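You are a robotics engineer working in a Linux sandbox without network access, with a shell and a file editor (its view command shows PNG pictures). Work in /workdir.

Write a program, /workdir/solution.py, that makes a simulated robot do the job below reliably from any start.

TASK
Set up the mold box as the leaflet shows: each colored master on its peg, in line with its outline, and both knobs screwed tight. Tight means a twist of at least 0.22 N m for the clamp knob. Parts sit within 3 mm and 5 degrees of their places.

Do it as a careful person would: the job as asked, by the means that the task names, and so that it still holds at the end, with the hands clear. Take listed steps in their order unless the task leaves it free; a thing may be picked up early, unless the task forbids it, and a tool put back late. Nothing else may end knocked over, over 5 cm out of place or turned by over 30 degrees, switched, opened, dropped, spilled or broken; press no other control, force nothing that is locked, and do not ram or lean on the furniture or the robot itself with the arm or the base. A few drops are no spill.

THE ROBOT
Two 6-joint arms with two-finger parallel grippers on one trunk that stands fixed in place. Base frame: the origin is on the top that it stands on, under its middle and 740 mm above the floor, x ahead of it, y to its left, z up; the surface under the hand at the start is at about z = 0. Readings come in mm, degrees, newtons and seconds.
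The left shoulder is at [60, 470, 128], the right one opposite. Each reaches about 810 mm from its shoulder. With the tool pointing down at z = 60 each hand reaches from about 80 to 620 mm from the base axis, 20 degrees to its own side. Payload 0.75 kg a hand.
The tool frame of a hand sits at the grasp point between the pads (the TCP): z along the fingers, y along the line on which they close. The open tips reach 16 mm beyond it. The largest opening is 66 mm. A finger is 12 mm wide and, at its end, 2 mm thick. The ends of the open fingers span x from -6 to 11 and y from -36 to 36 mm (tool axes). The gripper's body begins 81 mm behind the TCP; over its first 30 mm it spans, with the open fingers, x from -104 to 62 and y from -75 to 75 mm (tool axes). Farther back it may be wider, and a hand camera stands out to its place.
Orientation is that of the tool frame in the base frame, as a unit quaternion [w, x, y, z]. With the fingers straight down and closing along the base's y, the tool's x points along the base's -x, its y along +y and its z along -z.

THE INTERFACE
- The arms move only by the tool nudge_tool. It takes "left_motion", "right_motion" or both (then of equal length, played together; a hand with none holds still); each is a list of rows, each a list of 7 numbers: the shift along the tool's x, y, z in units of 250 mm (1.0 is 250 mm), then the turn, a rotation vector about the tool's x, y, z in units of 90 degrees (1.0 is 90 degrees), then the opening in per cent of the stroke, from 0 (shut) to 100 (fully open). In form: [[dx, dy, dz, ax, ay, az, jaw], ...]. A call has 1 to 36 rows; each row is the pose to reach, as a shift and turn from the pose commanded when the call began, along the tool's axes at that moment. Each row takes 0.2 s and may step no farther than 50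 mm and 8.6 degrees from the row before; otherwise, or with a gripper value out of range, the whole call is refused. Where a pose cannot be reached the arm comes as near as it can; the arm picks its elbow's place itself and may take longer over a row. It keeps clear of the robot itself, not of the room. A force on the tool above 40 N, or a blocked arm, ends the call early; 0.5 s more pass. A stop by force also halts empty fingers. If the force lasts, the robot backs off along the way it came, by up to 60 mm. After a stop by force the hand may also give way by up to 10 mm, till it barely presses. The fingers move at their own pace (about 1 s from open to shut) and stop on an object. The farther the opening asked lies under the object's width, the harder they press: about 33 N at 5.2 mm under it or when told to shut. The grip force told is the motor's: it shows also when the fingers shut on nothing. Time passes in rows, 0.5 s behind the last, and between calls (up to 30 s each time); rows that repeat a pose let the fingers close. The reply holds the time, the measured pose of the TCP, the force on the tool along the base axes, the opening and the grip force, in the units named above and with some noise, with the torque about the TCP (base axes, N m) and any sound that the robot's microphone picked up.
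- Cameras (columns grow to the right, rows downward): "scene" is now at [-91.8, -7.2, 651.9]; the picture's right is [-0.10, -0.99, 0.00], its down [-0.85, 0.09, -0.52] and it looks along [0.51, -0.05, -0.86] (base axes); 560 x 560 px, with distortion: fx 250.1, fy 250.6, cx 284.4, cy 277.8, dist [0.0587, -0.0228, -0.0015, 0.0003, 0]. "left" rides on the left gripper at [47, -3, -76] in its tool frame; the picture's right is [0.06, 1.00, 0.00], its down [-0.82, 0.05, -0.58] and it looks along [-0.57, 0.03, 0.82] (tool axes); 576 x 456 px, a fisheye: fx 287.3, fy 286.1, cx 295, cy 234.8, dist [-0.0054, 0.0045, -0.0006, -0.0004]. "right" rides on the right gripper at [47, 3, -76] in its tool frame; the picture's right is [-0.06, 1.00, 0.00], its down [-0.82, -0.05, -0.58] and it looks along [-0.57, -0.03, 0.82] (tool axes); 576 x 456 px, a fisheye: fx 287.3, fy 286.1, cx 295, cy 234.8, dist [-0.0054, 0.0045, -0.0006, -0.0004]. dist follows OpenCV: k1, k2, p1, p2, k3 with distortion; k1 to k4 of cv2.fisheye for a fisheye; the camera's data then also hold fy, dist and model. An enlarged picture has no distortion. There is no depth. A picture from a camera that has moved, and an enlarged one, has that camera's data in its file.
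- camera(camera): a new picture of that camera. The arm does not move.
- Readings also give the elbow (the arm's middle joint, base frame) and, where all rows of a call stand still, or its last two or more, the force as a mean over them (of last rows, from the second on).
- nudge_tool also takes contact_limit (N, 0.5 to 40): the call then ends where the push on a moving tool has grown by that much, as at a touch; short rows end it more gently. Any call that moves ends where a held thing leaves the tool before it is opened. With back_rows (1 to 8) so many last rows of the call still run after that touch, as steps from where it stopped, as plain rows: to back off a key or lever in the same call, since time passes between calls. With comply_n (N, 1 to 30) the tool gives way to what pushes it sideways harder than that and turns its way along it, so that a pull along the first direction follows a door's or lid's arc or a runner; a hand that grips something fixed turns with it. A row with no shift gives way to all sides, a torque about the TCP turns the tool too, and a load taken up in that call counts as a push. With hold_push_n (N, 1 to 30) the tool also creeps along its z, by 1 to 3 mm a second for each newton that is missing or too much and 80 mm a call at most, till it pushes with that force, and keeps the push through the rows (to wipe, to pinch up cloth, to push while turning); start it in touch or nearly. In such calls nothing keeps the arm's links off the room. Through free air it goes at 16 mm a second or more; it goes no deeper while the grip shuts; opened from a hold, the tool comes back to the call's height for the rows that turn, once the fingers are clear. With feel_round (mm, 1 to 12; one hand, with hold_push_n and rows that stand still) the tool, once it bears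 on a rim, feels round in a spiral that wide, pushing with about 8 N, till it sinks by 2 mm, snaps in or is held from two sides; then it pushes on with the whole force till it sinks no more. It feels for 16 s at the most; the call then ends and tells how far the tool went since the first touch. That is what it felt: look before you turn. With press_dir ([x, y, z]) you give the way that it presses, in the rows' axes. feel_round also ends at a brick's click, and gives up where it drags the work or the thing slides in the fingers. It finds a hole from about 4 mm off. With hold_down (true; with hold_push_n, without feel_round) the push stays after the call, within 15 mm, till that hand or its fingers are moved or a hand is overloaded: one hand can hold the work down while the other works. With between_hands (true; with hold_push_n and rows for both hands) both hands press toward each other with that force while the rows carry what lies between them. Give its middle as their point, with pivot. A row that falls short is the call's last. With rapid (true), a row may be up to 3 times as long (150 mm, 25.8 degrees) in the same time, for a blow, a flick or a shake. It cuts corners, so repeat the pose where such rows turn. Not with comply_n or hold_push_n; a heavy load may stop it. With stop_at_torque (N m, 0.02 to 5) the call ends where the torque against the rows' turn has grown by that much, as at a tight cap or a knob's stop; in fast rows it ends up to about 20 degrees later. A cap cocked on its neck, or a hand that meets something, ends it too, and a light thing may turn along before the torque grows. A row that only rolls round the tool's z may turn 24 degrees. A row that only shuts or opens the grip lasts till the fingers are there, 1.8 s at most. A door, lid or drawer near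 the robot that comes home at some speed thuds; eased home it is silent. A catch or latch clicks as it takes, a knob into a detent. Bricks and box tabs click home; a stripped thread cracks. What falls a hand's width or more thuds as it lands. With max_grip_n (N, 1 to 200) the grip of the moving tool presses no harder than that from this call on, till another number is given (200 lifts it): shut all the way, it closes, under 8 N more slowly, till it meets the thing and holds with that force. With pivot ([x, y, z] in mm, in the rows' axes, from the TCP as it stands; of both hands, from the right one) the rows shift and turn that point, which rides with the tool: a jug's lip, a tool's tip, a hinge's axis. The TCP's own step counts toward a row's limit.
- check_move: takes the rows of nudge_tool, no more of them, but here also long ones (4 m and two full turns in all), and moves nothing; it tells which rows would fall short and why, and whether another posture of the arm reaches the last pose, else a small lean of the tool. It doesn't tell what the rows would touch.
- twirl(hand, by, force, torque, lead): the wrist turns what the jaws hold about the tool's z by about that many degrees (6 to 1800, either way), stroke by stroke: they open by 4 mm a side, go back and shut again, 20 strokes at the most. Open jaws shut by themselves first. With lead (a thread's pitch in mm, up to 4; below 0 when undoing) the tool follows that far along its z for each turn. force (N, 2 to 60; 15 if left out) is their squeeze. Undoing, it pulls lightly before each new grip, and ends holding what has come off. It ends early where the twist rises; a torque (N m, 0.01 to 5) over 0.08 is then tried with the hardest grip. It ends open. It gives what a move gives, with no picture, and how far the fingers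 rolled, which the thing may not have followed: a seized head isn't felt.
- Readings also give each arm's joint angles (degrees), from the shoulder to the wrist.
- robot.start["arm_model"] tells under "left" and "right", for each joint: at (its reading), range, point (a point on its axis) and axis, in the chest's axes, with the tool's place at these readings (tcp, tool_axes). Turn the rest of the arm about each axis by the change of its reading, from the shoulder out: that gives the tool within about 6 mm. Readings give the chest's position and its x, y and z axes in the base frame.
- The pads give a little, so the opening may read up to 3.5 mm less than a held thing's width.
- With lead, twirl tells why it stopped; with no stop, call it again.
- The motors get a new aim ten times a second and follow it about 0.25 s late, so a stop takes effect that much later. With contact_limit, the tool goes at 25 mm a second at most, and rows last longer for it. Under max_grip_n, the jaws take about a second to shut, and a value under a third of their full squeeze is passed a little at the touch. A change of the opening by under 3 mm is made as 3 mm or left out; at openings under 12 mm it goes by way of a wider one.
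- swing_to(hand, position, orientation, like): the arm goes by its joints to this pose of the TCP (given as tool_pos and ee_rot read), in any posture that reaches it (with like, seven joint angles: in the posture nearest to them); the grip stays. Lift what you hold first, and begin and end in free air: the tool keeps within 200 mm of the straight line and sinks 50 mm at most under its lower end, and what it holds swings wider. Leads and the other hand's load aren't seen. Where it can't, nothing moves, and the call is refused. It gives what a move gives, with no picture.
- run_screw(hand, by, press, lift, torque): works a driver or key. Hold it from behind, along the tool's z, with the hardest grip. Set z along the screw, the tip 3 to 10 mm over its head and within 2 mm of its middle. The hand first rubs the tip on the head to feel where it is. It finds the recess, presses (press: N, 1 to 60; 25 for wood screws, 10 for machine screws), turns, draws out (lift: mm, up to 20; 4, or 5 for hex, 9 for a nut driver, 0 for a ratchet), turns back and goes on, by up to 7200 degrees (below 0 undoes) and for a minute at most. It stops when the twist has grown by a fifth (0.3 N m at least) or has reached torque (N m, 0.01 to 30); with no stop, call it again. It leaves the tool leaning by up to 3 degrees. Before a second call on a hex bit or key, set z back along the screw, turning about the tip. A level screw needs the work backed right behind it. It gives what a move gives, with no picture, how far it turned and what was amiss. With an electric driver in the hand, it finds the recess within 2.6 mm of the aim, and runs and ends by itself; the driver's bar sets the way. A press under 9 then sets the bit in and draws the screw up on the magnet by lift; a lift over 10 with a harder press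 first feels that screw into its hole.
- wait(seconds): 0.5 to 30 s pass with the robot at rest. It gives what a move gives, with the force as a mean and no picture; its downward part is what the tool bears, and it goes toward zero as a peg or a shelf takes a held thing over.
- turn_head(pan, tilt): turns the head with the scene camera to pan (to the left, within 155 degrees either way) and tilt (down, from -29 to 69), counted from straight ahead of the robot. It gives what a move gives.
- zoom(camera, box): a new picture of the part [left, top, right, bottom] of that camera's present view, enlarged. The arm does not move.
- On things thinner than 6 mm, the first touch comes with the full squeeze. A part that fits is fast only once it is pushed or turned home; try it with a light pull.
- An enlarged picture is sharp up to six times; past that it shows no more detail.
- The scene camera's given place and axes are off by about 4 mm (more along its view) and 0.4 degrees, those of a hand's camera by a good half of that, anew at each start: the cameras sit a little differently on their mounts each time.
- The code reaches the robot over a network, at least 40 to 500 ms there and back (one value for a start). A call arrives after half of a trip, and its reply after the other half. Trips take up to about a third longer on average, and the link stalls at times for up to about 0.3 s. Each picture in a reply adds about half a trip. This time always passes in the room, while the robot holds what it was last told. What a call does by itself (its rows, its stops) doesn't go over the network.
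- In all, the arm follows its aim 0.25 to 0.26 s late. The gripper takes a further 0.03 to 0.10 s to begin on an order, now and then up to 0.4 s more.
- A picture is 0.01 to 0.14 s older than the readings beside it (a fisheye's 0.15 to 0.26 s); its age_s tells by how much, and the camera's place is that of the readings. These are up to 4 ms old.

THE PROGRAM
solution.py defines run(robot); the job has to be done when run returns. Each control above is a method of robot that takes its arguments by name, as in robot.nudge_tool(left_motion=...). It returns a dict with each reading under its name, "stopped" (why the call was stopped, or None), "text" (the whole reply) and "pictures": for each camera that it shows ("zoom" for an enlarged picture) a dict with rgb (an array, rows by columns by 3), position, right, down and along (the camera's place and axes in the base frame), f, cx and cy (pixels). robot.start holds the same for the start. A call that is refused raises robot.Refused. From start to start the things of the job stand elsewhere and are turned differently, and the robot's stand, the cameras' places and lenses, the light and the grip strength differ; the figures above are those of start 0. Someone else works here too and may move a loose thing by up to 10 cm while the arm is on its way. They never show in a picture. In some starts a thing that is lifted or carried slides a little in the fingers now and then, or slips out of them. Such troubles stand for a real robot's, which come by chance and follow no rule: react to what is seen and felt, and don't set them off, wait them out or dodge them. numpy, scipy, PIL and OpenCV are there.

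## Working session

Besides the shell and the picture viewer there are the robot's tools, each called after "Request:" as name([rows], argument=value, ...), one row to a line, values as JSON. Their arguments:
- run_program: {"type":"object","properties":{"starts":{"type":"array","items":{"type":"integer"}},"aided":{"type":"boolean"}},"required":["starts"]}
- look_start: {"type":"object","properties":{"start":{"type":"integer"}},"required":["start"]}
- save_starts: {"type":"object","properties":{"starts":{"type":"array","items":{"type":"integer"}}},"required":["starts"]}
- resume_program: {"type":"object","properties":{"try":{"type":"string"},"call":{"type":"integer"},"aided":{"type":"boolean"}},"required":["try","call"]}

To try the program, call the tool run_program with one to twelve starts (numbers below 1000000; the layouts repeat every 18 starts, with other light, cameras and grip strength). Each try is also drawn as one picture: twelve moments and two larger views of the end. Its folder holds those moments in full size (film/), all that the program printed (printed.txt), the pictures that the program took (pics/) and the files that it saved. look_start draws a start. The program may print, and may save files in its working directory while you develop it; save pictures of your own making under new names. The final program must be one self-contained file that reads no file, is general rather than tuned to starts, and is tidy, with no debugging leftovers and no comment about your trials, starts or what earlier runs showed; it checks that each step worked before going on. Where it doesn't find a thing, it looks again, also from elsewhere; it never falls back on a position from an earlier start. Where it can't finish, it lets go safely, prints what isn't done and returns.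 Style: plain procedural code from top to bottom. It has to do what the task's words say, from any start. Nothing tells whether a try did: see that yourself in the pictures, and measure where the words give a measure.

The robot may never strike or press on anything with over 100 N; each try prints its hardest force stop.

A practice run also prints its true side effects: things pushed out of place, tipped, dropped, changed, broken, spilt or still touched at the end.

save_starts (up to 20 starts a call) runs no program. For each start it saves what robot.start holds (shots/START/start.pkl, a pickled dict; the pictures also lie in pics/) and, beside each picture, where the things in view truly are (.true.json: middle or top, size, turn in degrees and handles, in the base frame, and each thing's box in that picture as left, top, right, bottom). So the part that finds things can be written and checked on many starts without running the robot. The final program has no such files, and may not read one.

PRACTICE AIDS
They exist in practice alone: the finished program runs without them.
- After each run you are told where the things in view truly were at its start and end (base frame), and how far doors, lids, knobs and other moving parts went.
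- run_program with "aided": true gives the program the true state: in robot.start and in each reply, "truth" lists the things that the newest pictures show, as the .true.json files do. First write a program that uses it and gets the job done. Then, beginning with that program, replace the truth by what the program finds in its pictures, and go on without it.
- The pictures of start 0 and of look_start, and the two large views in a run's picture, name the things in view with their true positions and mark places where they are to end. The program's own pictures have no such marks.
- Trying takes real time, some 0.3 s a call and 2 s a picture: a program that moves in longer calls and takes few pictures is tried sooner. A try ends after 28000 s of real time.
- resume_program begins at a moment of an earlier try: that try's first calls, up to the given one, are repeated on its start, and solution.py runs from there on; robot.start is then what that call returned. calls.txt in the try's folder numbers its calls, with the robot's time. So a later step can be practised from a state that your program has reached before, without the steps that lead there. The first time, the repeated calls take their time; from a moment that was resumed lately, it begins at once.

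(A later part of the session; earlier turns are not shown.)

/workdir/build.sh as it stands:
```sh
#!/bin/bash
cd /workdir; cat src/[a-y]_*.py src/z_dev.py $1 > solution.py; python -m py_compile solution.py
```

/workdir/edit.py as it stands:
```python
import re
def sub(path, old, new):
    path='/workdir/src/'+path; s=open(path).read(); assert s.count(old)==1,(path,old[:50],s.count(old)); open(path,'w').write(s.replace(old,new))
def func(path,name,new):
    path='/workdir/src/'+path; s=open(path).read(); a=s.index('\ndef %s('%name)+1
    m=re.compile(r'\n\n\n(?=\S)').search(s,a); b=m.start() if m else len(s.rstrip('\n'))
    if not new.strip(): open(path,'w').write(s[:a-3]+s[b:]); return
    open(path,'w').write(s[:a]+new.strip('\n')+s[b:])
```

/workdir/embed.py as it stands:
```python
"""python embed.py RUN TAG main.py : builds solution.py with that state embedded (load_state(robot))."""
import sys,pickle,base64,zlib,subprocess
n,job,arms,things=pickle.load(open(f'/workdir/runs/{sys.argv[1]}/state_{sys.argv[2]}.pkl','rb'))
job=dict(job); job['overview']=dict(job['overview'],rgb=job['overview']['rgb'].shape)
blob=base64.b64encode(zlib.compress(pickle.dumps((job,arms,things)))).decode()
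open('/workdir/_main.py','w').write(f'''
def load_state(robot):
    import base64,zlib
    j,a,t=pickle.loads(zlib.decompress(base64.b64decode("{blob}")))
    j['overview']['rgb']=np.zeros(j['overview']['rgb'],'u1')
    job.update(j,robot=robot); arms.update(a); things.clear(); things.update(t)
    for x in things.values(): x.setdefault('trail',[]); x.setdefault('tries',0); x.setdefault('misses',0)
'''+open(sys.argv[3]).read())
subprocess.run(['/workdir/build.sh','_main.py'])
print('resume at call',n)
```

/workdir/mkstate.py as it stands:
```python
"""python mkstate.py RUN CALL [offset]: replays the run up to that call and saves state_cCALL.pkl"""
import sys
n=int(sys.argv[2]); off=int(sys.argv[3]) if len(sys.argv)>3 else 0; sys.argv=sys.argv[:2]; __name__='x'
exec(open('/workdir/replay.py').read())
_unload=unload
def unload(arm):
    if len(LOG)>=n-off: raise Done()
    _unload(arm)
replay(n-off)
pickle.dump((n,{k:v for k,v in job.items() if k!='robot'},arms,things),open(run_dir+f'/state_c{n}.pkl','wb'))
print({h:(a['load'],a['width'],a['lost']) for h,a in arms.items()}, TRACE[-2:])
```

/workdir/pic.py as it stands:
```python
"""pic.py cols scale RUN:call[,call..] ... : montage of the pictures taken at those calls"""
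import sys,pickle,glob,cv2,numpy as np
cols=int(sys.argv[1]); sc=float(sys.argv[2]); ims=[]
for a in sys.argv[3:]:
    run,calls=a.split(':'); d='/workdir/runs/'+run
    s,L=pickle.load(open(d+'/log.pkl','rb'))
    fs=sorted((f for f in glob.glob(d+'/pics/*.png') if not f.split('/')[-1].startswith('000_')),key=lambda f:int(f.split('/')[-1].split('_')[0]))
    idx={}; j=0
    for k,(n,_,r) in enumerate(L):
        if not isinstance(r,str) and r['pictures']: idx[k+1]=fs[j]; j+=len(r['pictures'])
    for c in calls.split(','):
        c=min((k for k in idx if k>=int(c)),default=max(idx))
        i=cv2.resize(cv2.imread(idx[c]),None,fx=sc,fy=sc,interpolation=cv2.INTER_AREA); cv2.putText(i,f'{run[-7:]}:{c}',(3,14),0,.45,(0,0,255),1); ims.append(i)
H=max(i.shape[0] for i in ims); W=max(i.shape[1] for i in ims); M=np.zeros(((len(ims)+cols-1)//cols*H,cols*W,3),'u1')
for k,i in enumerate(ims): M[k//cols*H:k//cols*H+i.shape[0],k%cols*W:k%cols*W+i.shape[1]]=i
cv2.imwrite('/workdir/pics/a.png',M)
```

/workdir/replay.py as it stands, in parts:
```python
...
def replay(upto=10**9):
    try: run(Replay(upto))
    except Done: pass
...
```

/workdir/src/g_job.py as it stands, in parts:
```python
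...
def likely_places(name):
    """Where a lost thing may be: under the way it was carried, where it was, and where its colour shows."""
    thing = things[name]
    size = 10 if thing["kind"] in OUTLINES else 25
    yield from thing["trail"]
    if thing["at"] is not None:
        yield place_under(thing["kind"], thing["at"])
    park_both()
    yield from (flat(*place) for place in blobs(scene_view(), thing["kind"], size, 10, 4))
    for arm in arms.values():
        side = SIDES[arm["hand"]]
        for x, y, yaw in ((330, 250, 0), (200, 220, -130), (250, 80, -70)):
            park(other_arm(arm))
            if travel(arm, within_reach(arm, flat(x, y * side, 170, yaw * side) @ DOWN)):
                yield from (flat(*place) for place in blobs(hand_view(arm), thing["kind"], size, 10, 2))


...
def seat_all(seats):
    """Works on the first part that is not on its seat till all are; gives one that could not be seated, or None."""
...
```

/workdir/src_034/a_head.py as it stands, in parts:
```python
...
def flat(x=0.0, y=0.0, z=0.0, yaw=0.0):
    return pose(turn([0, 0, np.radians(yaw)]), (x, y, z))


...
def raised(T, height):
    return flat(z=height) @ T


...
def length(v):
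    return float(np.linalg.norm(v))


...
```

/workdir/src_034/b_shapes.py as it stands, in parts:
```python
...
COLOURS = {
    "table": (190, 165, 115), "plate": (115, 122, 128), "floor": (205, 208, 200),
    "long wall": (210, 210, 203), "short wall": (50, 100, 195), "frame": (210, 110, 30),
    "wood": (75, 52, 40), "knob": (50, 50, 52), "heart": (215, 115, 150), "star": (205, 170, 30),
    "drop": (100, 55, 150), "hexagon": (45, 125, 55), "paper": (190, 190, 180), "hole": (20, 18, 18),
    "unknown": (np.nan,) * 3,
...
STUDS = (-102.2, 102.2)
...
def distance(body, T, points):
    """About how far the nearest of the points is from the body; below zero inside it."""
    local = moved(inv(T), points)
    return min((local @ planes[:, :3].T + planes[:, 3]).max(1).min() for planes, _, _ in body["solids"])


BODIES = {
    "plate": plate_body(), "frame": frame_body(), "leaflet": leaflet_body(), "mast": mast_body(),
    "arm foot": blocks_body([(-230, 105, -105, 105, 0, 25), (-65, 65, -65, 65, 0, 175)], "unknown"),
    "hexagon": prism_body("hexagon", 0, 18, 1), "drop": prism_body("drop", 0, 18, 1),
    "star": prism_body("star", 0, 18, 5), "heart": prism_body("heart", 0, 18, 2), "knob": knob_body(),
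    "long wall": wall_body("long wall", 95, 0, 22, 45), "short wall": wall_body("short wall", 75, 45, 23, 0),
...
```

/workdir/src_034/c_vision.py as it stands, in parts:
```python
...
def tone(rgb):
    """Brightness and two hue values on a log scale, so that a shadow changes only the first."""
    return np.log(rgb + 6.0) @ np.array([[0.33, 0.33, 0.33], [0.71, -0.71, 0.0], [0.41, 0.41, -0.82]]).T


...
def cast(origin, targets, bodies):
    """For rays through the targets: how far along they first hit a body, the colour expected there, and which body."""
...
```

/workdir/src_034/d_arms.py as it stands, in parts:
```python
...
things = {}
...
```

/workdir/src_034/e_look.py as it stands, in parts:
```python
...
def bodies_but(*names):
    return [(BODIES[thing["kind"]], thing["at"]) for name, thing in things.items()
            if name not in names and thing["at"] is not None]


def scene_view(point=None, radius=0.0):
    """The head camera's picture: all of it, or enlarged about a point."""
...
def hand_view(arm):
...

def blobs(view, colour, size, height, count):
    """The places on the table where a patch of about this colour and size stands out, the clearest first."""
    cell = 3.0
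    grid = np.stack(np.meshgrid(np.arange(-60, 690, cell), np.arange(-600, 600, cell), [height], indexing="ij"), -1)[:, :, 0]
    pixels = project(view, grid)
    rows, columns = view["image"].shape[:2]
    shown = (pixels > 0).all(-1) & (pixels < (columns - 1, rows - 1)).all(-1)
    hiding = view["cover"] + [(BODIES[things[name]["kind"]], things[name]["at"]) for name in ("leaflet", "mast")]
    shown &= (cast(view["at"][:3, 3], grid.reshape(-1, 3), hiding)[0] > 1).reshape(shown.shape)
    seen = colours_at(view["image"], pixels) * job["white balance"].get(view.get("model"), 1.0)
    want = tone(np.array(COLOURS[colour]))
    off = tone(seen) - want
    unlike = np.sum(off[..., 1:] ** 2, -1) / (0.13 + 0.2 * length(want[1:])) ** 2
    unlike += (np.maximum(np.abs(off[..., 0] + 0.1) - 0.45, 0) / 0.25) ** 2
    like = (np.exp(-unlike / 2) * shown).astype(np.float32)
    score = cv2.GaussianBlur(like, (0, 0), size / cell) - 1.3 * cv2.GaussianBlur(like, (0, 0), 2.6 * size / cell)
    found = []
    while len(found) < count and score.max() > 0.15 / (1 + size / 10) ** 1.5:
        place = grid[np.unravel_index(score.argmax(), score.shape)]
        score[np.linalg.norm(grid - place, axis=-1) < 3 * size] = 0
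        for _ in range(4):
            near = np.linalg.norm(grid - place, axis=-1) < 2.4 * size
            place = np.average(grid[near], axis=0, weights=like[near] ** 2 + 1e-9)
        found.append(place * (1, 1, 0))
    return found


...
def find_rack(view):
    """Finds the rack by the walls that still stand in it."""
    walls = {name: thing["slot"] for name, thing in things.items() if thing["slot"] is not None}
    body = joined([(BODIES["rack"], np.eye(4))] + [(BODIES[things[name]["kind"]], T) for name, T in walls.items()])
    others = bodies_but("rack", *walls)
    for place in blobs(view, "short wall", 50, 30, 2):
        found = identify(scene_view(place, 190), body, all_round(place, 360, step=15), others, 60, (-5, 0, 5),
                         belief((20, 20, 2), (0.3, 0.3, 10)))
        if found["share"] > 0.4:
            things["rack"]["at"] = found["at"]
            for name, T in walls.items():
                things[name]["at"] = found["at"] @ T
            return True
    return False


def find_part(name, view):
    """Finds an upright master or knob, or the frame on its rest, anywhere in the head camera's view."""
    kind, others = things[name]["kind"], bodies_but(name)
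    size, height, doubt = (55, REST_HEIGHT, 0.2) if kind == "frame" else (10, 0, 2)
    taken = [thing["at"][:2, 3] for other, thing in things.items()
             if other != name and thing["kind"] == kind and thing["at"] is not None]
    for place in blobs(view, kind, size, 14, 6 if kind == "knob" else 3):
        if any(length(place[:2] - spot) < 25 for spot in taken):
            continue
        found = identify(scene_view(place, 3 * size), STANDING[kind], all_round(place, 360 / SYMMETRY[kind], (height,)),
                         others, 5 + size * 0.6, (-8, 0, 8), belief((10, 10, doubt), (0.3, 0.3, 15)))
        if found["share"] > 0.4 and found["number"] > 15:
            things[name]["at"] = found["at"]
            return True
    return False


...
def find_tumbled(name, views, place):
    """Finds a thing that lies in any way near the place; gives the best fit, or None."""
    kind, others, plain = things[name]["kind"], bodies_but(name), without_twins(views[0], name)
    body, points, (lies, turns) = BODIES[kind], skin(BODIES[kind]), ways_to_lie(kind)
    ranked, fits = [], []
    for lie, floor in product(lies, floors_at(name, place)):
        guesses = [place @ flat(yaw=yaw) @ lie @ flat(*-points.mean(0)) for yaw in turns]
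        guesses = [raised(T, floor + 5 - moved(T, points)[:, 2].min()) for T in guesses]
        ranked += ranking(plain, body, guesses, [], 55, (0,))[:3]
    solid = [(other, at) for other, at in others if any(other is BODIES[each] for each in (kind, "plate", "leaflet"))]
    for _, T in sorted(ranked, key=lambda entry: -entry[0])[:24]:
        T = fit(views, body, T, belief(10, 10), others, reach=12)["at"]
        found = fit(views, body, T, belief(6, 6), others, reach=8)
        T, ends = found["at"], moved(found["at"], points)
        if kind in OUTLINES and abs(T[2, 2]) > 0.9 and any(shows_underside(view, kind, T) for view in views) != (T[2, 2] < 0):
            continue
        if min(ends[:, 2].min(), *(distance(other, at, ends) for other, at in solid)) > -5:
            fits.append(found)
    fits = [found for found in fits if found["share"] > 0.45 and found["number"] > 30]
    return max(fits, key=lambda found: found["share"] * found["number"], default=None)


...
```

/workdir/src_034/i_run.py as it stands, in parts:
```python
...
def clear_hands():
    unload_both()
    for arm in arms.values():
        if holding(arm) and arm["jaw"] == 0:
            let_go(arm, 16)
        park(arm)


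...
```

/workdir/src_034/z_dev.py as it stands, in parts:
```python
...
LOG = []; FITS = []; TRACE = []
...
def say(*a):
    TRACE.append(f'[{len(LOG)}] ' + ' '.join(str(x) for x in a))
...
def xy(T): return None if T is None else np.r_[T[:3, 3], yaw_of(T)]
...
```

```bash
cd /workdir; python summ.py 035; awk -F'[][]' '$2>=415' runs/035_start67/trace.txt | grep -v "fit#" | cut -c1-190 | tail -70
```

```text
59 |he p4 |dr p2 |st p2 |he p4 |lo2 p4 |lo1 p5 |sh2 p5 |sh1 p5 |fr p4 |kn2 down |kn2 p2 |kn1 p2 t.26 t.43 t.48 t.46
60 |he p2 |dr p2 |st p4 |he p2 |lo2 p3 |lo1 p3 |sh2 down |sh2 p5 |sh1 p5 |fr p4 |kn2 p2 |kn1 p2 t.17 t.50 t.46 t.42
61 |he p2 |dr p2 |st p2 |he p2 |dr p2 |lo2 p3 |lo1 p2 |sh2 down |sh2 p5 |sh1 p5 |fr p5 |kn1 down |kn1!pick@330 look |kn1 p2 |kn2 p2 t.16 t.52 t.43 t.43
62 |he p2 |dr p2 |st p2 |he p5! p4 |lo2 p2 |lo1 p2 |sh2 p5 |sh1 p5 |fr p4 |kn2 down |kn2 p3 |kn1 down |kn1 p2 t.15 t.41 t.44 t.42
63 |he p2 |dr p3 |st p2 |he p2 |lo2 p2 |lo1 p2 |sh2 p6 |sh1 p7 |fr p5 |kn2 down |kn2 p2 |kn1 p2 t.17 t.35 t.45 t.40
64 |he p2 |dr p2 |st p2 |he p2 |lo2 p4 |lo1 p2 |sh2 p5 |sh1 p5 |fr p4 |kn2 down |kn2 p2 |kn1 p2 t.18 t.38 t.38 t.38
66 |he p2 |dr p2 |st p2 |he p3 |dr p2 |lo2 STOP@159:left travel!@159 look |lo2 p2 |lo1 p2 |sh2 p5 |sh1 p5 |fr STOP@284:left travel!@284 look |fr p4 |kn1 down |kn1 p3 |kn2 p2 t.17 t.49 t.45 t.51
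67 |he p2 |dr p2 |st p2 |he p4 seat!@123 look |he p2 |lo2 p2 |lo1 p2 |sh2 p5 |sh1 p5 |fr p5 |kn2 down |kn2 p2 |kn1!pick@408 nf look!
68 |he!pick@45 look |he p2 |dr p2 |st p2 |he p3 seat!@127 look |lo2 STOP@141:left travel!@141 look |lo2 |lo2 HAND down look |lo2 p2 |lo1 p2 |sh2 down |sh2 p5 |sh1 p5 |fr p7! p5 |kn1 down |kn1 p2 |kn2 p2 t.15 t.39 t.39 t.36
[415] identify ('0.31', 4, array([218.7, 106.2,   0. ,  14.4])) 
[416] identify ('0.25', 3, array([219.3, -11.5,  -0. ,   7.3])) 
[416] find_part ('knob 1', False) 
[417] travel (True, 'left', array([546.5, 358.7, 168.3]), array([-1.8,  2.4,  2. ])) 
[419] travel (True, 'left', array([556.1, 428.5, 163.4]), array([-1.6,  1.4,  0.2])) 
[420] find_tumbled (array([549.7, 382.1,   0. , 172.2]), ('0.89', 71, array([617.3, 389. ,  -4.1,  19.7,  -1.3,   2.9]))) (3.6s)
[421] travel (True, 'left', array([586.8, 402.4, 143.6]), array([ 0.3, -1.2, -8.9])) 
[423] travel (True, 'left', array([530.1, 382.2, 139.4]), array([-2.3, -0.5,  3. ])) 
[424] find_tumbled (array([617.2, 388.4,   0. ,  19.7]), None) (3.7s)
[425] travel (True, 'left', array([300., 400., 240.]), array([-2.4, -0. , -1.7])) 
[427] travel (True, 'right', array([342.1, -32. , 168.3]), array([ 0.4,  2.5, -4.5])) 
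[429] travel (True, 'right', array([ 342.1, -102.6,  163.4]), array([ 0.2, -1.7,  3.4])) 
[430] find_tumbled (array([342.1, -55.7,   0. ,   0. ]), None) (7.4s)
[431] travel (True, 'right', array([280.2, -30.4, 168.3]), array([ 1. ,  1.8, -3.8])) 
[433] travel (True, 'right', array([ 280.2, -100.9,  163.4]), array([-0.2, -1.5,  2.4])) 
[434] find_tumbled (array([280.2, -54.1,   0. ,   0. ]), None) (8.2s)
[435] travel (True, 'right', array([ 300., -400.,  240.]), array([-0.3, -1.6, -0.8])) 
[436] travel (True, 'left', array([219.7,  83.2, 168.3]), array([-0.6,  0.9, -8. ])) 
[438] travel (True, 'left', array([219.7, 153.8, 163.4]), array([-0.3,  1.8, -1.1])) 
[439] find_tumbled (array([219.7, 106.9,   0. ,   0. ]), None) (7.6s)
[440] travel (True, 'left', array([300., 400., 240.]), array([ 2.3,  0.9, -0.3])) 
[441] travel (True, 'right', array([222.9,  -7.8, 168.3]), array([-1. ,  1.1, -2.3])) 
[443] travel (True, 'right', array([222.9, -78.3, 163.4]), array([ 0.2, -1.2,  1.9])) 
[444] find_tumbled (array([222.9, -31.5,   0. ,   0. ]), None) (7.4s)
[445] travel (True, 'right', array([ 300., -400.,  240.]), array([-0.3, -1. ,  0.2])) 
[446] travel (True, 'left', array([330., 250., 170.]), array([-1.5, -0.2, -6.1])) 
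[448] travel (True, 'left', array([589.6, 411.5, 143.6]), array([-0.2,  0.9, -5.5])) 
[450] travel (True, 'left', array([547.1, 369. , 139.4]), array([-1.3,  0.4,  1. ])) 
[451] find_tumbled (array([624.8, 390.3,   0. ,   0. ]), None) (3.7s)
[452] travel (True, 'left', array([300.5, 140.5, 168.3]), array([-0.9, -2.4, -3.6])) 
[454] travel (True, 'left', array([300.5, 211. , 163.4]), array([-0.1,  2.7, -0.4])) 
[455] find_tumbled (array([300.5, 164.1,   0. ,   0. ]), None) (8.1s)
[456] travel (True, 'left', array([200., 220., 170.]), array([-2.4,  1.6, -0.8])) 
[458] travel (True, 'left', array([220.9, 130.9, 168.3]), array([-1. , -2.4, -2.7])) 
[460] travel (True, 'left', array([220.9, 201.5, 163.4]), array([ 0.2,  2.1, -1.7])) 
[461] find_tumbled (array([220.9, 154.6,   0. ,   0. ]), None) (7.4s)
[462] travel (True, 'left', array([250.,  80., 170.]), array([-0.4, -3.4, -2.7])) 
[464] travel (True, 'left', array([340.5, 133.6, 168.3]), array([ 2.8, -0.6, -3.5])) 
[466] travel (True, 'left', array([340.5, 204.1, 163.4]), array([0.1, 2.5, 0.1])) 
[467] find_tumbled (array([340.5, 157.3,   0. ,   0. ]), None) (7.2s)
[468] travel (True, 'left', array([300., 400., 240.]), array([-0.3,  1.7, -2.1])) 
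[469] travel (True, 'right', array([ 311.6, -154. ,  168.3]), array([-2. ,  2. , -6.2])) 
[471] travel (True, 'right', array([311.6, -83.5, 163.4]), array([ 0.7,  2.3, -2.8])) 
[472] find_tumbled (array([ 311.6, -130.4,    0. ,    0. ]), None) (3.4s)
[473] travel (True, 'right', array([ 330., -250.,  170.]), array([-0.3, -1. ,  1.4])) 
[475] travel (True, 'right', array([ 300., -400.,  240.]), array([-2.3, -1.9, -0.2])) 
[476] travel (True, 'left', array([285.7,  17. , 168.3]), array([-1.9, -0.4, -9.1])) 
[478] travel (True, 'left', array([285.7,  87.5, 163.4]), array([0.6, 2.9, 1.1])) 
[479] find_tumbled (array([285.7,  40.7,   0. ,   0. ]), None) (7.1s)
[480] travel (True, 'left', array([300., 400., 240.]), array([-1.3,  2.9, -1.6])) 
[481] travel (True, 'right', array([ 200., -220.,  170.]), array([-1.4,  0.7, -4.2])) 
[483] travel (True, 'right', array([250., -80., 170.]), array([-0.8,  3.7, -1.7])) 
[484] find_fallen ('knob 1', False) (79.9s)
[484] look_again ('knob 1', False) (81.6s)
[485] travel (True, 'right', array([ 300., -400.,  240.]), array([-1. , -1.3, -0.2])) 
```

```bash
cd /workdir && python pic.py 3 0.8 035_start67:418,420,422,424,449,451; awk -F'[][]' '$2>=400 && $2<=416' runs/035_start67/trace.txt | cut -c1-170
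```

```text
[401] run_down ('', True) (1.8s)
[402] travel (True, 'right', array([ 300., -400.,  240.]), array([-1.2, -0.2,  0.7])) 
[404]   fit#149 review_table 0.77 36 [ 0.1 -0.  -0.2 -0.   0.  -0.6]
[404] review_table ('', None) 
[404] relay_way ('left', 2.0, array([ 1., -5., 21.]), 'lean', 14, 18, array([140. , -30. ,   0. , -51.4])) (1.8s)
[405] travel (True, 'left', array([549.6, 387.8,  65.8]), array([-2.9,  1.4, -9.4])) 
[406]   fit#150 sight_thing 0.00 0 [ 0.1 -0.  -0.   0.   0.   0. ]
[407] travel (True, 'left', array([543.8, 452.4, 133.4]), array([-2.2,  0.7,  2. ])) 
[408]   fit#151 sight_thing 0.00 0 [-0.  -0.1  0.   0.  -0.  -0. ]
[408] pick ('knob 1', False, ('left', 2.0, array([ 1., -5., 21.]), 'lean', 14, 18, array([140. , -30. ,   0. , -51.4])), 51.8) 
[409] travel (True, 'left', array([300., 400., 240.]), array([-2.5, -0.5, -2. ])) 
[410]   fit#152 find_near_seat 0.03 1 [ 2.7 -0.7  0.1  0.   0.   0.7]
[410] identify ('0.22', 9, array([292.5, 143.3,  71.5,  -4.4])) 
[410] find_near_seat ('knob 1', False, False) 
[412] identify ('0.00', 0, None) 
[413] identify ('0.00', 0, array([231.8, -30.7,   0. ,  42.3])) 
[414] identify ('0.00', 0, None) 
[415] identify ('0.31', 4, array([218.7, 106.2,   0. ,  14.4])) 
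[416] identify ('0.25', 3, array([219.3, -11.5,  -0. ,   7.3])) 
[416] find_part ('knob 1', False) 
```

View /workdir/pics/a.png

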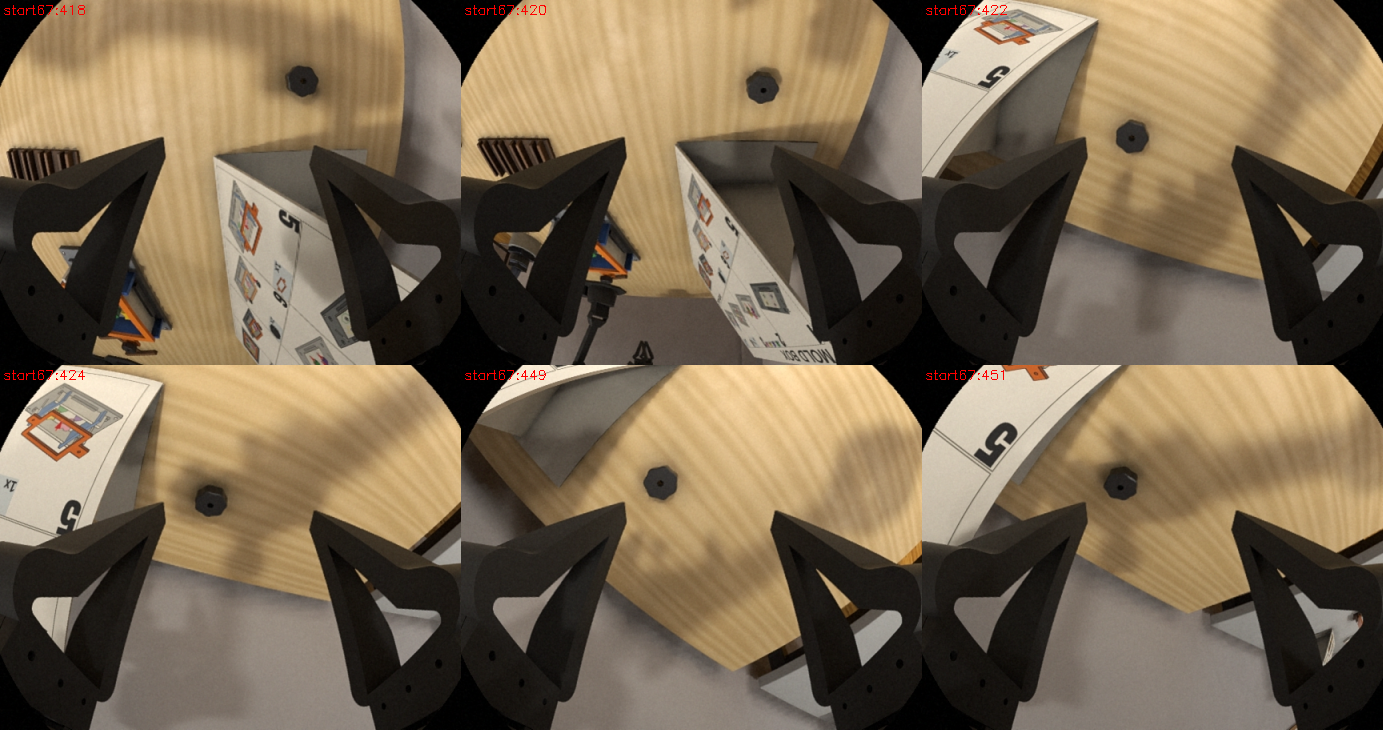

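```bash
cd /workdir && python replay.py 035_start67 "
replay(452)
for k,f in enumerate(FITS):
    if f[0] in (420,424,451) and f[6]>0.6: print(k,f[0],'%.2f'%f[6],rpy(f[4]),'low %.1f'%moved(f[4],skin(f[3]))[:,2].min())
print(things['leaflet']['at'][:3,3], arms['left']['error']*np.r_[[57.3]*6,[1]*6,[57.3]*3], things['plate']['at'][:3,3])
" | tail -32; python pic.py 2 1 035_start67:403,411
```

```text
188 420 0.86 [ 616.1  387.4   20.5  -51.2    0.6 -173.3] low -0.1
192 424 0.64 [ 627.1  373.7    4.3 -158.3  -32.8   94.6] low -13.8
193 424 0.91 [619.3 387.8  17.8 -57.8   0.3 179.7] low -1.0
194 424 0.93 [619.2 387.9  17.7 -58.6   0.  179.8] low -1.0
195 424 0.93 [ 619.2  387.9   17.9 -110.9   -0.4  179.8] low -1.0
196 424 0.93 [ 619.2  387.9   17.8 -110.5   -0.3  179.9] low -1.0
197 424 0.88 [ 619.3  387.8   17.8   45.2    0.2 -179.7] low -1.0
198 424 0.93 [ 619.2  387.9   17.7   44.3    0.2 -180. ] low -1.0
199 424 0.76 [610.3 390.3   7.1  83.    8.6 113.1] low -15.2
200 424 0.75 [610.2 389.9   7.9  85.3   8.9 115.9] low -14.9
201 424 0.60 [628.4 392.2   7.5 -65.3   6.9  86.2] low -8.3
207 424 0.91 [ 618.6  387.7   -6.5 -135.4   -2.1   -1.2] low -6.9
208 424 0.93 [ 618.6  387.6   -6.5 -136.2   -2.1   -1. ] low -6.9
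209 424 0.91 [618.4 387.7  -6.3  72.4   0.9   2.5] low -6.7
210 424 0.91 [618.6 387.7  -6.5  70.    1.2   2.2] low -6.9
211 424 0.93 [618.4 387.7  -6.4 -31.6   2.2  -1.7] low -6.9
212 424 0.91 [618.5 387.7  -6.5 -33.1   1.7  -1.8] low -6.9
409 451 0.65 [608.6 386.    9.   99.9  -3.5 109.2] low -12.3
410 451 0.69 [608.8 385.5  10.5 100.1  -5.2 117.1] low -12.4
411 451 0.92 [617.6 388.1  18.8 144.7   3.8 178.2] low -1.1
412 451 0.91 [617.4 387.9  18.6 145.2   4.3 176.7] low -1.6
413 451 0.92 [617.5 388.   18.8  41.9  -3.3 176.9] low -1.1
414 451 0.91 [617.4 387.9  18.6  42.6  -4.4 176.6] low -1.6
415 451 0.93 [ 617.6  388.1   18.9  -61.9   -2.4 -176.9] low -0.9
416 451 0.91 [ 617.4  387.9   18.6  -60.5   -2.4 -175.3] low -1.5
423 451 0.88 [ 618.   387.5   -4.8 -133.8   -1.7    0.2] low -5.1
424 451 0.86 [ 617.7  387.5   -4.9 -136.1   -2.3   -0.3] low -5.3
425 451 0.89 [617.8 387.8  -4.9  19.1   1.8   0.7] low -5.2
426 451 0.85 [617.7 387.6  -4.9  18.    2.1  -0.4] low -5.2
427 451 0.84 [617.4 387.7  -4.6 -27.6   2.5  -2.2] low -5.1
428 451 0.87 [617.5 387.9  -5.  -32.5   2.3  -1.6] low -5.5
[516.6 100.    0. ] [ 0.6  0.8 -0.2 -2.8  2.4 -0.2  6.2 -1.6  0.1 -1.  -0.   0.1 -0.2  0.   0.1] [284.9  51.5   2. ]
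```

View /workdir/pics/a.png

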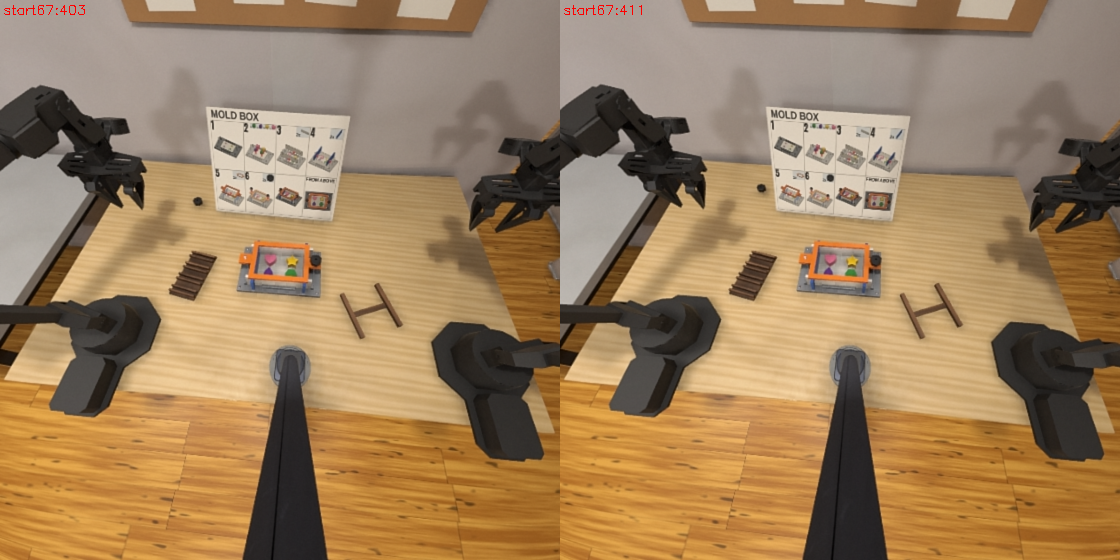

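```bash
cd /workdir && python replay.py 035_start67 "
V=[]
_b=blobs
def blobs(view,colour,size,height,count):
    V.append((len(LOG),view,colour)); return _b(view,colour,size,height,count)
replay(416)
n,view,c=V[-1]; print(n,c)
print(np.array(_b(view,'knob',10,14,14)).round())
p=project(view,np.array([620,384,14.])); print(p, view['rgb'][int(p[1])-6:int(p[1])+7,int(p[0])-6:int(p[0])+7].mean(-1).round()); print(job['white balance'])
"
```

```text
411 knob
[[ 339.  -55.    0.]
 [ 278.  -54.    0.]
 [ 221.  -31.    0.]
 [ 135.  435.    0.]
 [ 218.  106.    0.]
 [ 218.  -15.    0.]
 [  91.  393.    0.]
 [  40.   27.    0.]
 [ 134. -428.    0.]
 [ 217.   81.    0.]
 [ 332.  125.    0.]
 [ 620.  388.    0.]
 [ 284.  164.    0.]
 [ 115.  413.    0.]]
[202.  187.7] [[149. 148. 147. 145. 145. 145. 145. 143. 144. 143. 143. 144. 145.]
 [150. 151. 151. 152. 154. 155. 154. 153. 153. 151. 148. 148. 148.]
 [146. 146. 147. 145. 143. 138. 131. 141. 147. 148. 149. 148. 149.]
 [153. 153. 141. 114.  96.  69.  58.  78. 104. 119. 139. 142. 141.]
 [158. 154. 108.  57.  42.  34.  32.  39.  45.  66. 122. 143. 141.]
 [153. 140.  73.  35.  34.  30.  34.  38.  35.  48. 103. 143. 144.]
 [146. 122.  53.  34.  38.  35.  37.  42.  39.  39.  77. 131. 140.]
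 [150. 138.  67.  39.  42.  42.  43.  44.  37.  29.  57. 113. 130.]
 [158. 153.  97.  54.  47.  50.  51.  45.  32.  21.  46. 101. 121.]
 [155. 155. 125.  69.  32.  29.  32.  28.  24.  34.  58. 104. 122.]
 [150. 152. 142. 106.  56.  39.  40.  35.  43.  84. 106. 117. 125.]
 [142. 142. 138. 129. 107.  92.  90.  83.  86. 111. 119. 119. 125.]
 [140. 139. 136. 132. 128. 124. 120. 111. 108. 113. 118. 122. 128.]]
{'radial': array([0.9, 1. , 0.9])}
```

```bash
cd /workdir && python - <<'E'
from edit import *
sub('e_look.py', '''    hiding = view["cover"] + [(BODIES[things[name]["kind"]], things[name]["at"]) for name in ("leaflet", "mast")]
''', '''    # much on the table is as dark as a knob
    kinds = set(BODIES) - {"knob"} if colour == "knob" else {"leaflet", "mast", "arm foot"}
    hiding = view["cover"] + bodies_but(*(name for name, thing in things.items() if thing["kind"] not in kinds))
''')
sub('e_look.py', '''        if min(ends[:, 2].min(), *(distance(other, at, ends) for other, at in solid)) > -5:
            fits.append(found)
''', '''        if ends[:, 2].min() > -11 and min(distance(other, at, ends) for other, at in solid) > -5:
            fits.append(dict(found, at=raised(T, max(0, -2 - ends[:, 2].min()))))
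''')
E
cat > t_blob.py <<'E'
import sys,subprocess
for run in sys.argv[1:]:
    print(subprocess.run(['python','replay.py',run,'empty.py','''
import re,time
_b=blobs
def blobs(view,colour,size,height,count):
    t=time.time(); r=_b(view,colour,size,height,count)
    if colour=="knob": print(len(LOG),np.array(r)[:,:2].round().tolist(),"%.1fs"%(time.time()-t))
    return r
replay(20)
print([xy(things[n]["at"]) for n in ("knob 1","knob 2") if n in things])
'''],capture_output=True,text=True).stdout[-500:])
E
python t_blob.py 035_start67 035_start62 034_start58 034_start54
cat > /tmp/t.py <<'E'
E
python replay.py 035_start67 "
V=[]
_b=blobs
def blobs(view,colour,size,height,count):
    V.append((len(LOG),view,colour)); return _b(view,colour,size,height,count)
_ft=find_tumbled; A=[]
def find_tumbled(*a): A.append(a); return _ft(*a)
replay(425)
src=open('src/e_look.py').read(); exec(src)
n,view,c=V[-1]; print(np.array(blobs(view,'knob',10,14,6)).round())
for a in A:
    r=find_tumbled(*a); print(r and (r['share'],rpy(r['at'])))
"
```

```text
11 [[551.0, 384.0], [422.0, 20.0], [40.0, 27.0], [41.0, -24.0], [676.0, -593.0], [223.0, 67.0]] 1.6s
12 [[551.0, 384.0], [422.0, 20.0], [40.0, 27.0], [41.0, -24.0], [676.0, -593.0], [223.0, 67.0]] 1.3s
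diverged at 14 nudge_tool zoom
[array([549.7, 382.1,  -0.1,  17.9]), None]

11 [[55.0, 330.0], [48.0, -21.0], [48.0, 19.0], [481.0, 62.0], [383.0, 396.0], [410.0, 272.0]] 1.2s
diverged at 17 nudge_tool camera
[None]

11 [[550.0, 354.0], [438.0, 104.0], [35.0, -33.0], [310.0, 278.0], [393.0, 297.0], [42.0, 22.0]] 1.6s
12 [[550.0, 354.0], [438.0, 104.0], [35.0, -33.0], [310.0, 278.0], [393.0, 297.0], [42.0, 22.0]] 1.5s
[array([548. , 352.4,  -0.1,   8.7]), array([436.7, 103.4,  -0.6,  31.9])]

11 [[45.0, -24.0], [90.0, 305.0], [45.0, 21.0], [418.0, 238.0], [319.0, 326.0], [300.0, 31.0]] 1.6s
13 [[45.0, -24.0], [90.0, 305.0], [45.0, 21.0], [418.0, 238.0], [319.0, 326.0], [300.0, 31.0]] 1.6s
diverged at 18 nudge_tool camera
[array([ 89. , 303.5,  -0.5,  15.7]), None]

[[277. -54.   0.]
 [348. -58.   0.]
 [215. 109.   0.]
 [217. -19.   0.]
 [284. 164.   0.]
 [217. -30.   0.]]
(0.8875, array([617.3, 389. ,  -1.5,  19.7,  -1.3,   2.9]))
(0.927536231884058, array([ 618.6,  387.6,   -1.6, -136.2,   -2.1,   -1. ]))
```

```bash
cd /workdir && python - <<'E'
from edit import *
sub('e_look.py', '''def blobs(view, colour, size, height, count):
    """The places on the table where a patch of about this colour and size stands out, the clearest first."""
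    cell = 3.0
''', '''def blobs(view, name, size, height, count):
    """The places on the table where a patch of this size and the thing's colour stands out, the clearest first."""
    cell, kind = 3.0, things[name]["kind"]
''')
sub('e_look.py', '''    kinds = set(BODIES) - {"knob"} if colour == "knob" else {"leaflet", "mast", "arm foot"}
    hiding = view["cover"] + bodies_but(*(name for name, thing in things.items() if thing["kind"] not in kinds))
    shown &= (cast(view["at"][:3, 3], grid.reshape(-1, 3), hiding)[0] > 1).reshape(shown.shape)
''', '''    hiding = bodies_but(name) if kind == "knob" else bodies_but(*things.keys() - {"leaflet", "mast"})
    shown[shown] = np.isinf(cast(view["at"][:3, 3], grid[shown], view["cover"] + hiding)[0])
''')
sub('e_look.py', 'want = tone(np.array(COLOURS[colour]))', 'want = tone(np.array(COLOURS[kind]))')
sub('e_look.py', 'blobs(view, "short wall", 50, 30, 2)', 'blobs(view, "short wall 1", 50, 30, 2)')
sub('e_look.py', '''    taken = [thing["at"][:2, 3] for other, thing in things.items()
             if other != name and thing["kind"] == kind and thing["at"] is not None]
    for place in blobs(view, kind, size, 14, 6 if kind == "knob" else 3):
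        if any(length(place[:2] - spot) < 25 for spot in taken):
            continue
''', '''    for place in blobs(view, name, size, 14, 8 if kind == "knob" else 3):
''')
sub('g_job.py', 'blobs(scene_view(), thing["kind"], size, 10, 4)', 'blobs(scene_view(), name, size, 10, 4)')
sub('g_job.py', 'blobs(hand_view(arm), thing["kind"], size, 10, 2)', 'blobs(hand_view(arm), name, size, 10, 2)')
E
sed -i 's/colour=="knob"/"knob" in colour/' t_blob.py; python t_blob.py 035_start67 035_start62 034_start58 034_start54
python replay.py 035_start67 "
V=[]
_b=blobs
def blobs(view,colour,size,height,count):
    V.append((len(LOG),view,colour)); return _b(view,colour,size,height,count)
replay(449)
src=open('src/e_look.py').read(); exec(src)
for n,view,c in V[-3:]: print(n, np.array(blobs(view,'knob 1',10,14,6))[:,:2].round().tolist())
"
```

```text
11 [[551.0, 384.0], [422.0, 20.0], [40.0, 27.0], [41.0, -24.0], [676.0, -593.0], [307.0, 350.0]] 1.5s
12 [[422.0, 20.0], [40.0, 27.0], [41.0, -24.0], [676.0, -593.0], [307.0, 350.0]] 1.4s
diverged at 14 nudge_tool zoom
[array([549.7, 382.1,  -0.1,  17.9]), None]

11 [[55.0, 330.0], [48.0, -21.0], [48.0, 19.0], [481.0, 62.0], [679.0, -594.0], [382.0, 408.0], [410.0, 270.0]] 1.2s
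diverged at 17 nudge_tool zoom
[None]

11 [[550.0, 354.0], [438.0, 104.0], [35.0, -33.0], [42.0, 22.0], [395.0, 300.0], [37.0, -32.0], [315.0, 280.0]] 1.6s
12 [[438.0, 104.0], [35.0, -33.0], [42.0, 22.0], [395.0, 300.0], [37.0, -32.0], [315.0, 280.0]] 2.0s
[array([548. , 352.4,  -0.1,   8.7]), array([436.7, 103.4,  -0.6,  31.9])]

11 [[45.0, -24.0], [90.0, 305.0], [45.0, 21.0], [418.0, 238.0], [320.0, 212.0]] 1.5s
13 [[45.0, -24.0], [45.0, 21.0], [418.0, 238.0], [320.0, 212.0]] 1.5s
diverged at 17 zoom camera
[array([ 89. , 303.5,  -0.5,  15.7]), None]

411 [[40.0, 27.0], [620.0, 388.0], [41.0, -24.0], [662.0, -594.0]]
426 [[620.0, 388.0], [40.0, 27.0], [41.0, -24.0], [660.0, -595.0], [664.0, -595.0]]
447 [[619.0, 388.0]]
```

```bash
cd /workdir && for s in 61 66; do grep -E "pick \(|check_seat \(|find_near_seat|press_home|identify" runs/035_start$s/trace.txt | awk -F'[][]' '$2>=60 && $2<=160' | cut -c1-175; echo; done; grep -E "pick \(|check_seat|find_near_seat|press_home|push" runs/035_start68/trace.txt | awk -F'[][]' '$2>=105 && $2<=140' | cut -c1-175;
```

```text
[62] check_seat ('hexagon', True, array([ 0.1,  0.5,  0.1,  0. , -0.1, -0.6])) 
[78] pick ('drop', True, ('right', 8.6, array([ 0., -9., 19.]), 'lean', 26, 9, array([251. , -16.1,  18. , -89.9])), 27.8) 
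[89] press_home (True, array([-0.3,  2.2,  0.2,  0.7, -0.3,  0.3])) 
[92] check_seat ('drop', True, array([ 0.2, -0.3,  0.2, -0. , -0.1,  1.7])) 
[98] pick ('star', True, ('right', 0.7, array([-3.,  3., 20.]), 'lean', 0, 18, array([ 300.1,  -84.1,   18. , -161.9])), 34.2) 
[110] press_home (True, array([ 1.2,  0.7,  0.8,  0.5, -0.6,  0. ])) 
[113] check_seat ('star', True, array([ 0.1, -0.6,  0. , -0.2, -0.1,  2.1])) 
[120] pick ('heart', True, ('right', 1.3, array([ 0.,  7., 20.]), 'lean', 0, 18, array([302. , -16.1,  18. , -89.9])), 35.8) 
[136] press_home (True, array([1. , 0.9, 0.4, 0.1, 0. , 0.1])) 
[139] check_seat ('heart', True, array([ 0. , -0. , -0.1,  0.2,  0.3,  0.8])) 
[141]   fit#95 find_near_seat 0.98 65 [ 0.5  0.4 -0.   0.2 -0.  -0.2]
[141] find_near_seat ('hexagon', True, np.True_) 
[142]   fit#96 find_near_seat 0.91 49 [ 0.1 -0.3 -0.2 -0.2  0.9  6.6]
[142] find_near_seat ('drop', True, False) 
[143]   fit#97 find_near_seat 0.97 61 [ 0.4 -0.3 -0.1  0.   0.2  2. ]
[143] find_near_seat ('star', True, np.True_) 
[144]   fit#98 find_near_seat 1.00 55 [ 0.4 -0.1 -0.2 -0.1  0.6  0.3]
[144] find_near_seat ('heart', True, np.True_) 
[150] pick ('drop', True, ('right', 1.0, array([ 0.,  2., 20.]), 'lean', 0, 18, array([251. , -16.1,  18. , -89.9])), 27.8) 

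[62] press_home (True, array([ 1. , -0.6, -0.3, -0.7, -0.2, -0.1])) 
[65] check_seat ('hexagon', True, array([ 0.5, -0.6, -0.1,  0.1,  0.5, -0.2])) 
[71] pick ('drop', True, ('left', 0.7, array([ 3.,  3., 20.]), 'lean', 0, 18, array([263.2,  86.2,  18. , -89.7])), 35.2) 
[84] press_home (True, array([ 0.4, -0.9, -0.1, -0.4, -0.2,  0.1])) 
[87] check_seat ('drop', True, array([-0.2, -0. , -0.3,  0.2,  0.4,  0.7])) 
[95] pick ('star', True, ('right', 1.4, array([-0.,  3., 21.]), 'lean', 14, 18, array([312.6,  18.4,  18. , -89.7])), 34.3) 
[106] press_home (True, array([-0. ,  2.8, -0.2,  0.5, -0.1, -0. ])) 
[109] check_seat ('star', True, array([ 0.5,  0.4,  0. , -0. , -0.2,  0.1])) 
[115] pick ('heart', True, ('right', 6.9, array([ 2., -2., 22.]), 'lean', 26, 18, array([314.2,  86.4,  18. , -89.7])), 33.0) 
[125] press_home (True, array([-0.2,  2. ,  0.1,  0.9, -0.4,  0.2])) 
[128] check_seat ('heart', True, array([ 0.4,  0.3, -0.2,  0.2, -0.1, -0.1])) 
[130]   fit#96 find_near_seat 1.00 65 [ 0.4 -0.1  0.   0.3 -0.   0. ]
[130] find_near_seat ('hexagon', True, np.True_) 
[131]   fit#97 find_near_seat 0.94 50 [ 0.   0.2 -0.1 -0.2  0.6 -3.4]
[131] find_near_seat ('drop', True, False) 
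[132]   fit#98 find_near_seat 0.97 66 [ 0.8  0.4 -0.1 -0.   0.3  0.2]
[132] find_near_seat ('star', True, np.True_) 
[133]   fit#99 find_near_seat 1.00 57 [ 0.5 -0.1 -0.1 -0.1  0.4  0.2]
[133] find_near_seat ('heart', True, np.True_) 
[139] pick ('drop', True, ('left', 1.0, array([ 0.,  2., 20.]), 'lean', 0, 18, array([263.2,  86.2,  18. , -89.7])), 27.7) 
[149] press_home (True, array([ 0.8,  0.4, -0.6, -0.1, -0.2, -0.1])) 
[152] check_seat ('drop', True, array([-0.3, -0.2, -0.1, -0. ,  0.1,  1.6])) 
[158] pick ('long wall 2', True, ('left', 1.0, array([-21.,   0.,  42.]), 'lean', 0, 18, array([344.9,  52.6,  12. , -89.7])), 7.0) 

[106]   push 12 [ 1.2 -0.2  0.3  0.1 -0.2 -0.2] F [0.3 0.  0.2] w 34.6
[107]   push 7 [ 1.3 -0.2  0.2  0.2 -0.2  0. ] F [-0.8 -1.4  8.4] w 34.6
[107] press_home (True, array([ 1.3, -0.2,  0.2,  0.2, -0.2,  0. ])) 
[110]   fit#96 check_seat 0.83 68 [ 0.3  0.   0.1 -0.   0.   0.1]
[110] check_seat ('star', True, array([ 0.3,  0. ,  0.1, -0. ,  0. ,  0.1])) 
[116] pick ('heart', True, ('right', 0.8, array([ 0.,  7., 20.]), 'lean', 0, 18, array([316.1, -10.8,  18. , -89.7])), 35.8) 
[122]   push 11 [-1.4  0.3  8.5  0.1  0.1 -0. ] F [-0.6 -1.1  7.6] w 35.8
[123]   push 7 [-0.4  0.1  2.5  0.2  0.1  0. ] F [-1.8 -0.7  4.4] w 35.8
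[124]   push 6 [-0.4  0.1  2.3  0.3 -0.   0. ] F [-5.3 -7.   5.3] w 35.8
[124] press_home (True, array([-0.4,  0.1,  2.3,  0.3, -0. ,  0. ])) 
[127]   fit#103 check_seat 0.88 65 [-0.3  0.4  0.   0.1  0.1  3.3]
[127] check_seat ('heart', False, array([-0.3,  0.4,  0. ,  0.1,  0.1,  3.3])) 
[129]   fit#104 find_near_seat 1.00 51 [ 0.2  0.4 -0.1 -0.1  0.7  2.6]
[129] find_near_seat ('heart', True, np.True_) 
[130]   fit#105 find_near_seat 0.98 62 [ 0.2  0.3  0.1  0.  -0.2 -0.2]
[130] find_near_seat ('hexagon', True, np.True_) 
[131]   fit#106 find_near_seat 0.92 45 [ 0.1  0.3 -0.2 -0.1  0.8 -0.3]
[131] find_near_seat ('drop', True, np.True_) 
[132]   fit#107 find_near_seat 0.98 62 [ 0.8  0.3 -0.  -0.   0.1  0.1]
[132] find_near_seat ('star', True, np.True_) 
[133]   fit#108 find_near_seat 1.00 51 [ 0.3  0.4 -0.2 -0.1  0.7  2.6]
[133] find_near_seat ('heart', True, np.True_) 
[140] pick ('long wall 2', True, ('left', 2.0, array([-24.,   0.,  43.]), 'lean', 14, 18, array([346.8, -44.6,  12. , -89.7])), 7.0) 
```

```bash
cd /workdir && cat > main8.py <<'E'
def dev_main(robot):
    load_state(robot)
    plate = things["plate"]["at"]
    studs = sorted((plate @ flat(x, 0, 63) for x in STUDS), key=lambda stud: stud[1, 3])
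    say('MISSING', seat_all({'knob 1': raised(studs[1], 6.6)}))
    clear_hands()
E
python mkstate.py 035_start67 409 && python embed.py 035_start67 c409 main8.py
```

```text
{'left': (None, 51.8, False), 'right': (None, 52.4, False)} ["[408] pick ('knob 1', False, ('left', 2.0, array([ 1., -5., 21.]), 'lean', 14, 18, array([140. , -30. ,   0. , -51.4])), 51.8) ", "[409] travel (True, 'left', array([300., 400., 240.]), array([-2.5, -0.5, -2. ])) "]
resume at call 409
```

Request:
resume_program(try="runs/035_start67", call=409)

```text
start 67: the program ran to its end; ended at 1400 s after 49 calls; force stops 0; side effects: none; picture: runs/036_start67/film.png
truly, at the start (base frame, mm): heart master middle [380.0, -276.0, 9.0], turned -162.0 degrees; star master middle [441.0, 235.0, 9.0], turned 94.0 degrees; drop master middle [413.0, -57.0, 9.0], turned 92.0 degrees; hexagon master middle [523.0, -210.0, 9.0], turned -64.0 degrees; long wall middle [230.0, 320.0, 29.0], turned -102.0 degrees; short wall middle [189.0, 329.0, 29.0], turned -102.0 degrees; long wall middle [312.0, 302.0, 29.0], turned -102.0 degrees; short wall middle [271.0, 311.0, 29.0], turned -102.0 degrees; clamp frame middle [178.0, -216.0, 18.0], turned -68.0 degrees; clamp knob middle [421.0, 17.0, 10.0], turned -96.0 degrees; clamp knob middle [550.0, 379.0, 10.0], turned -136.0 degrees; frame rest middle [178.0, -216.0, 7.0], turned -68.0 degrees; wall rack middle [250.0, 316.0, 9.0], turned -102.0 degrees; leaflet middle [608.0, 93.0, 133.0], turned -92.0 degrees
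truly, at the end (base frame, mm): heart master middle [308.0, 84.0, 27.0], turned -90.0 degrees; star master middle [308.0, 14.0, 27.0], turned -161.0 degrees; drop master middle [261.0, 84.0, 27.0], turned -91.0 degrees; hexagon master middle [260.0, 16.0, 27.0], turned -30.0 degrees; long wall middle [231.0, 50.0, 35.0], turned -90.0 degrees; short wall middle [284.0, 124.0, 35.0], turned 0.0 degrees; long wall middle [339.0, 50.0, 35.0], turned -90.0 degrees; short wall middle [286.0, -25.0, 35.0], turned 0.0 degrees; clamp frame middle [285.0, 51.0, 61.0], turned -90.0 degrees; clamp knob middle [285.0, -52.0, 75.0], turned 99.0 degrees; clamp knob middle [285.0, 152.0, 80.0], turned -105.0 degrees; wall rack middle [251.0, 316.0, 9.0], turned -102.0 degrees; frame rest middle [178.0, -216.0, 7.0], turned -68.0 degrees
```

```bash
cd /workdir && ./build.sh empty.py
```

```text
(no output)
```

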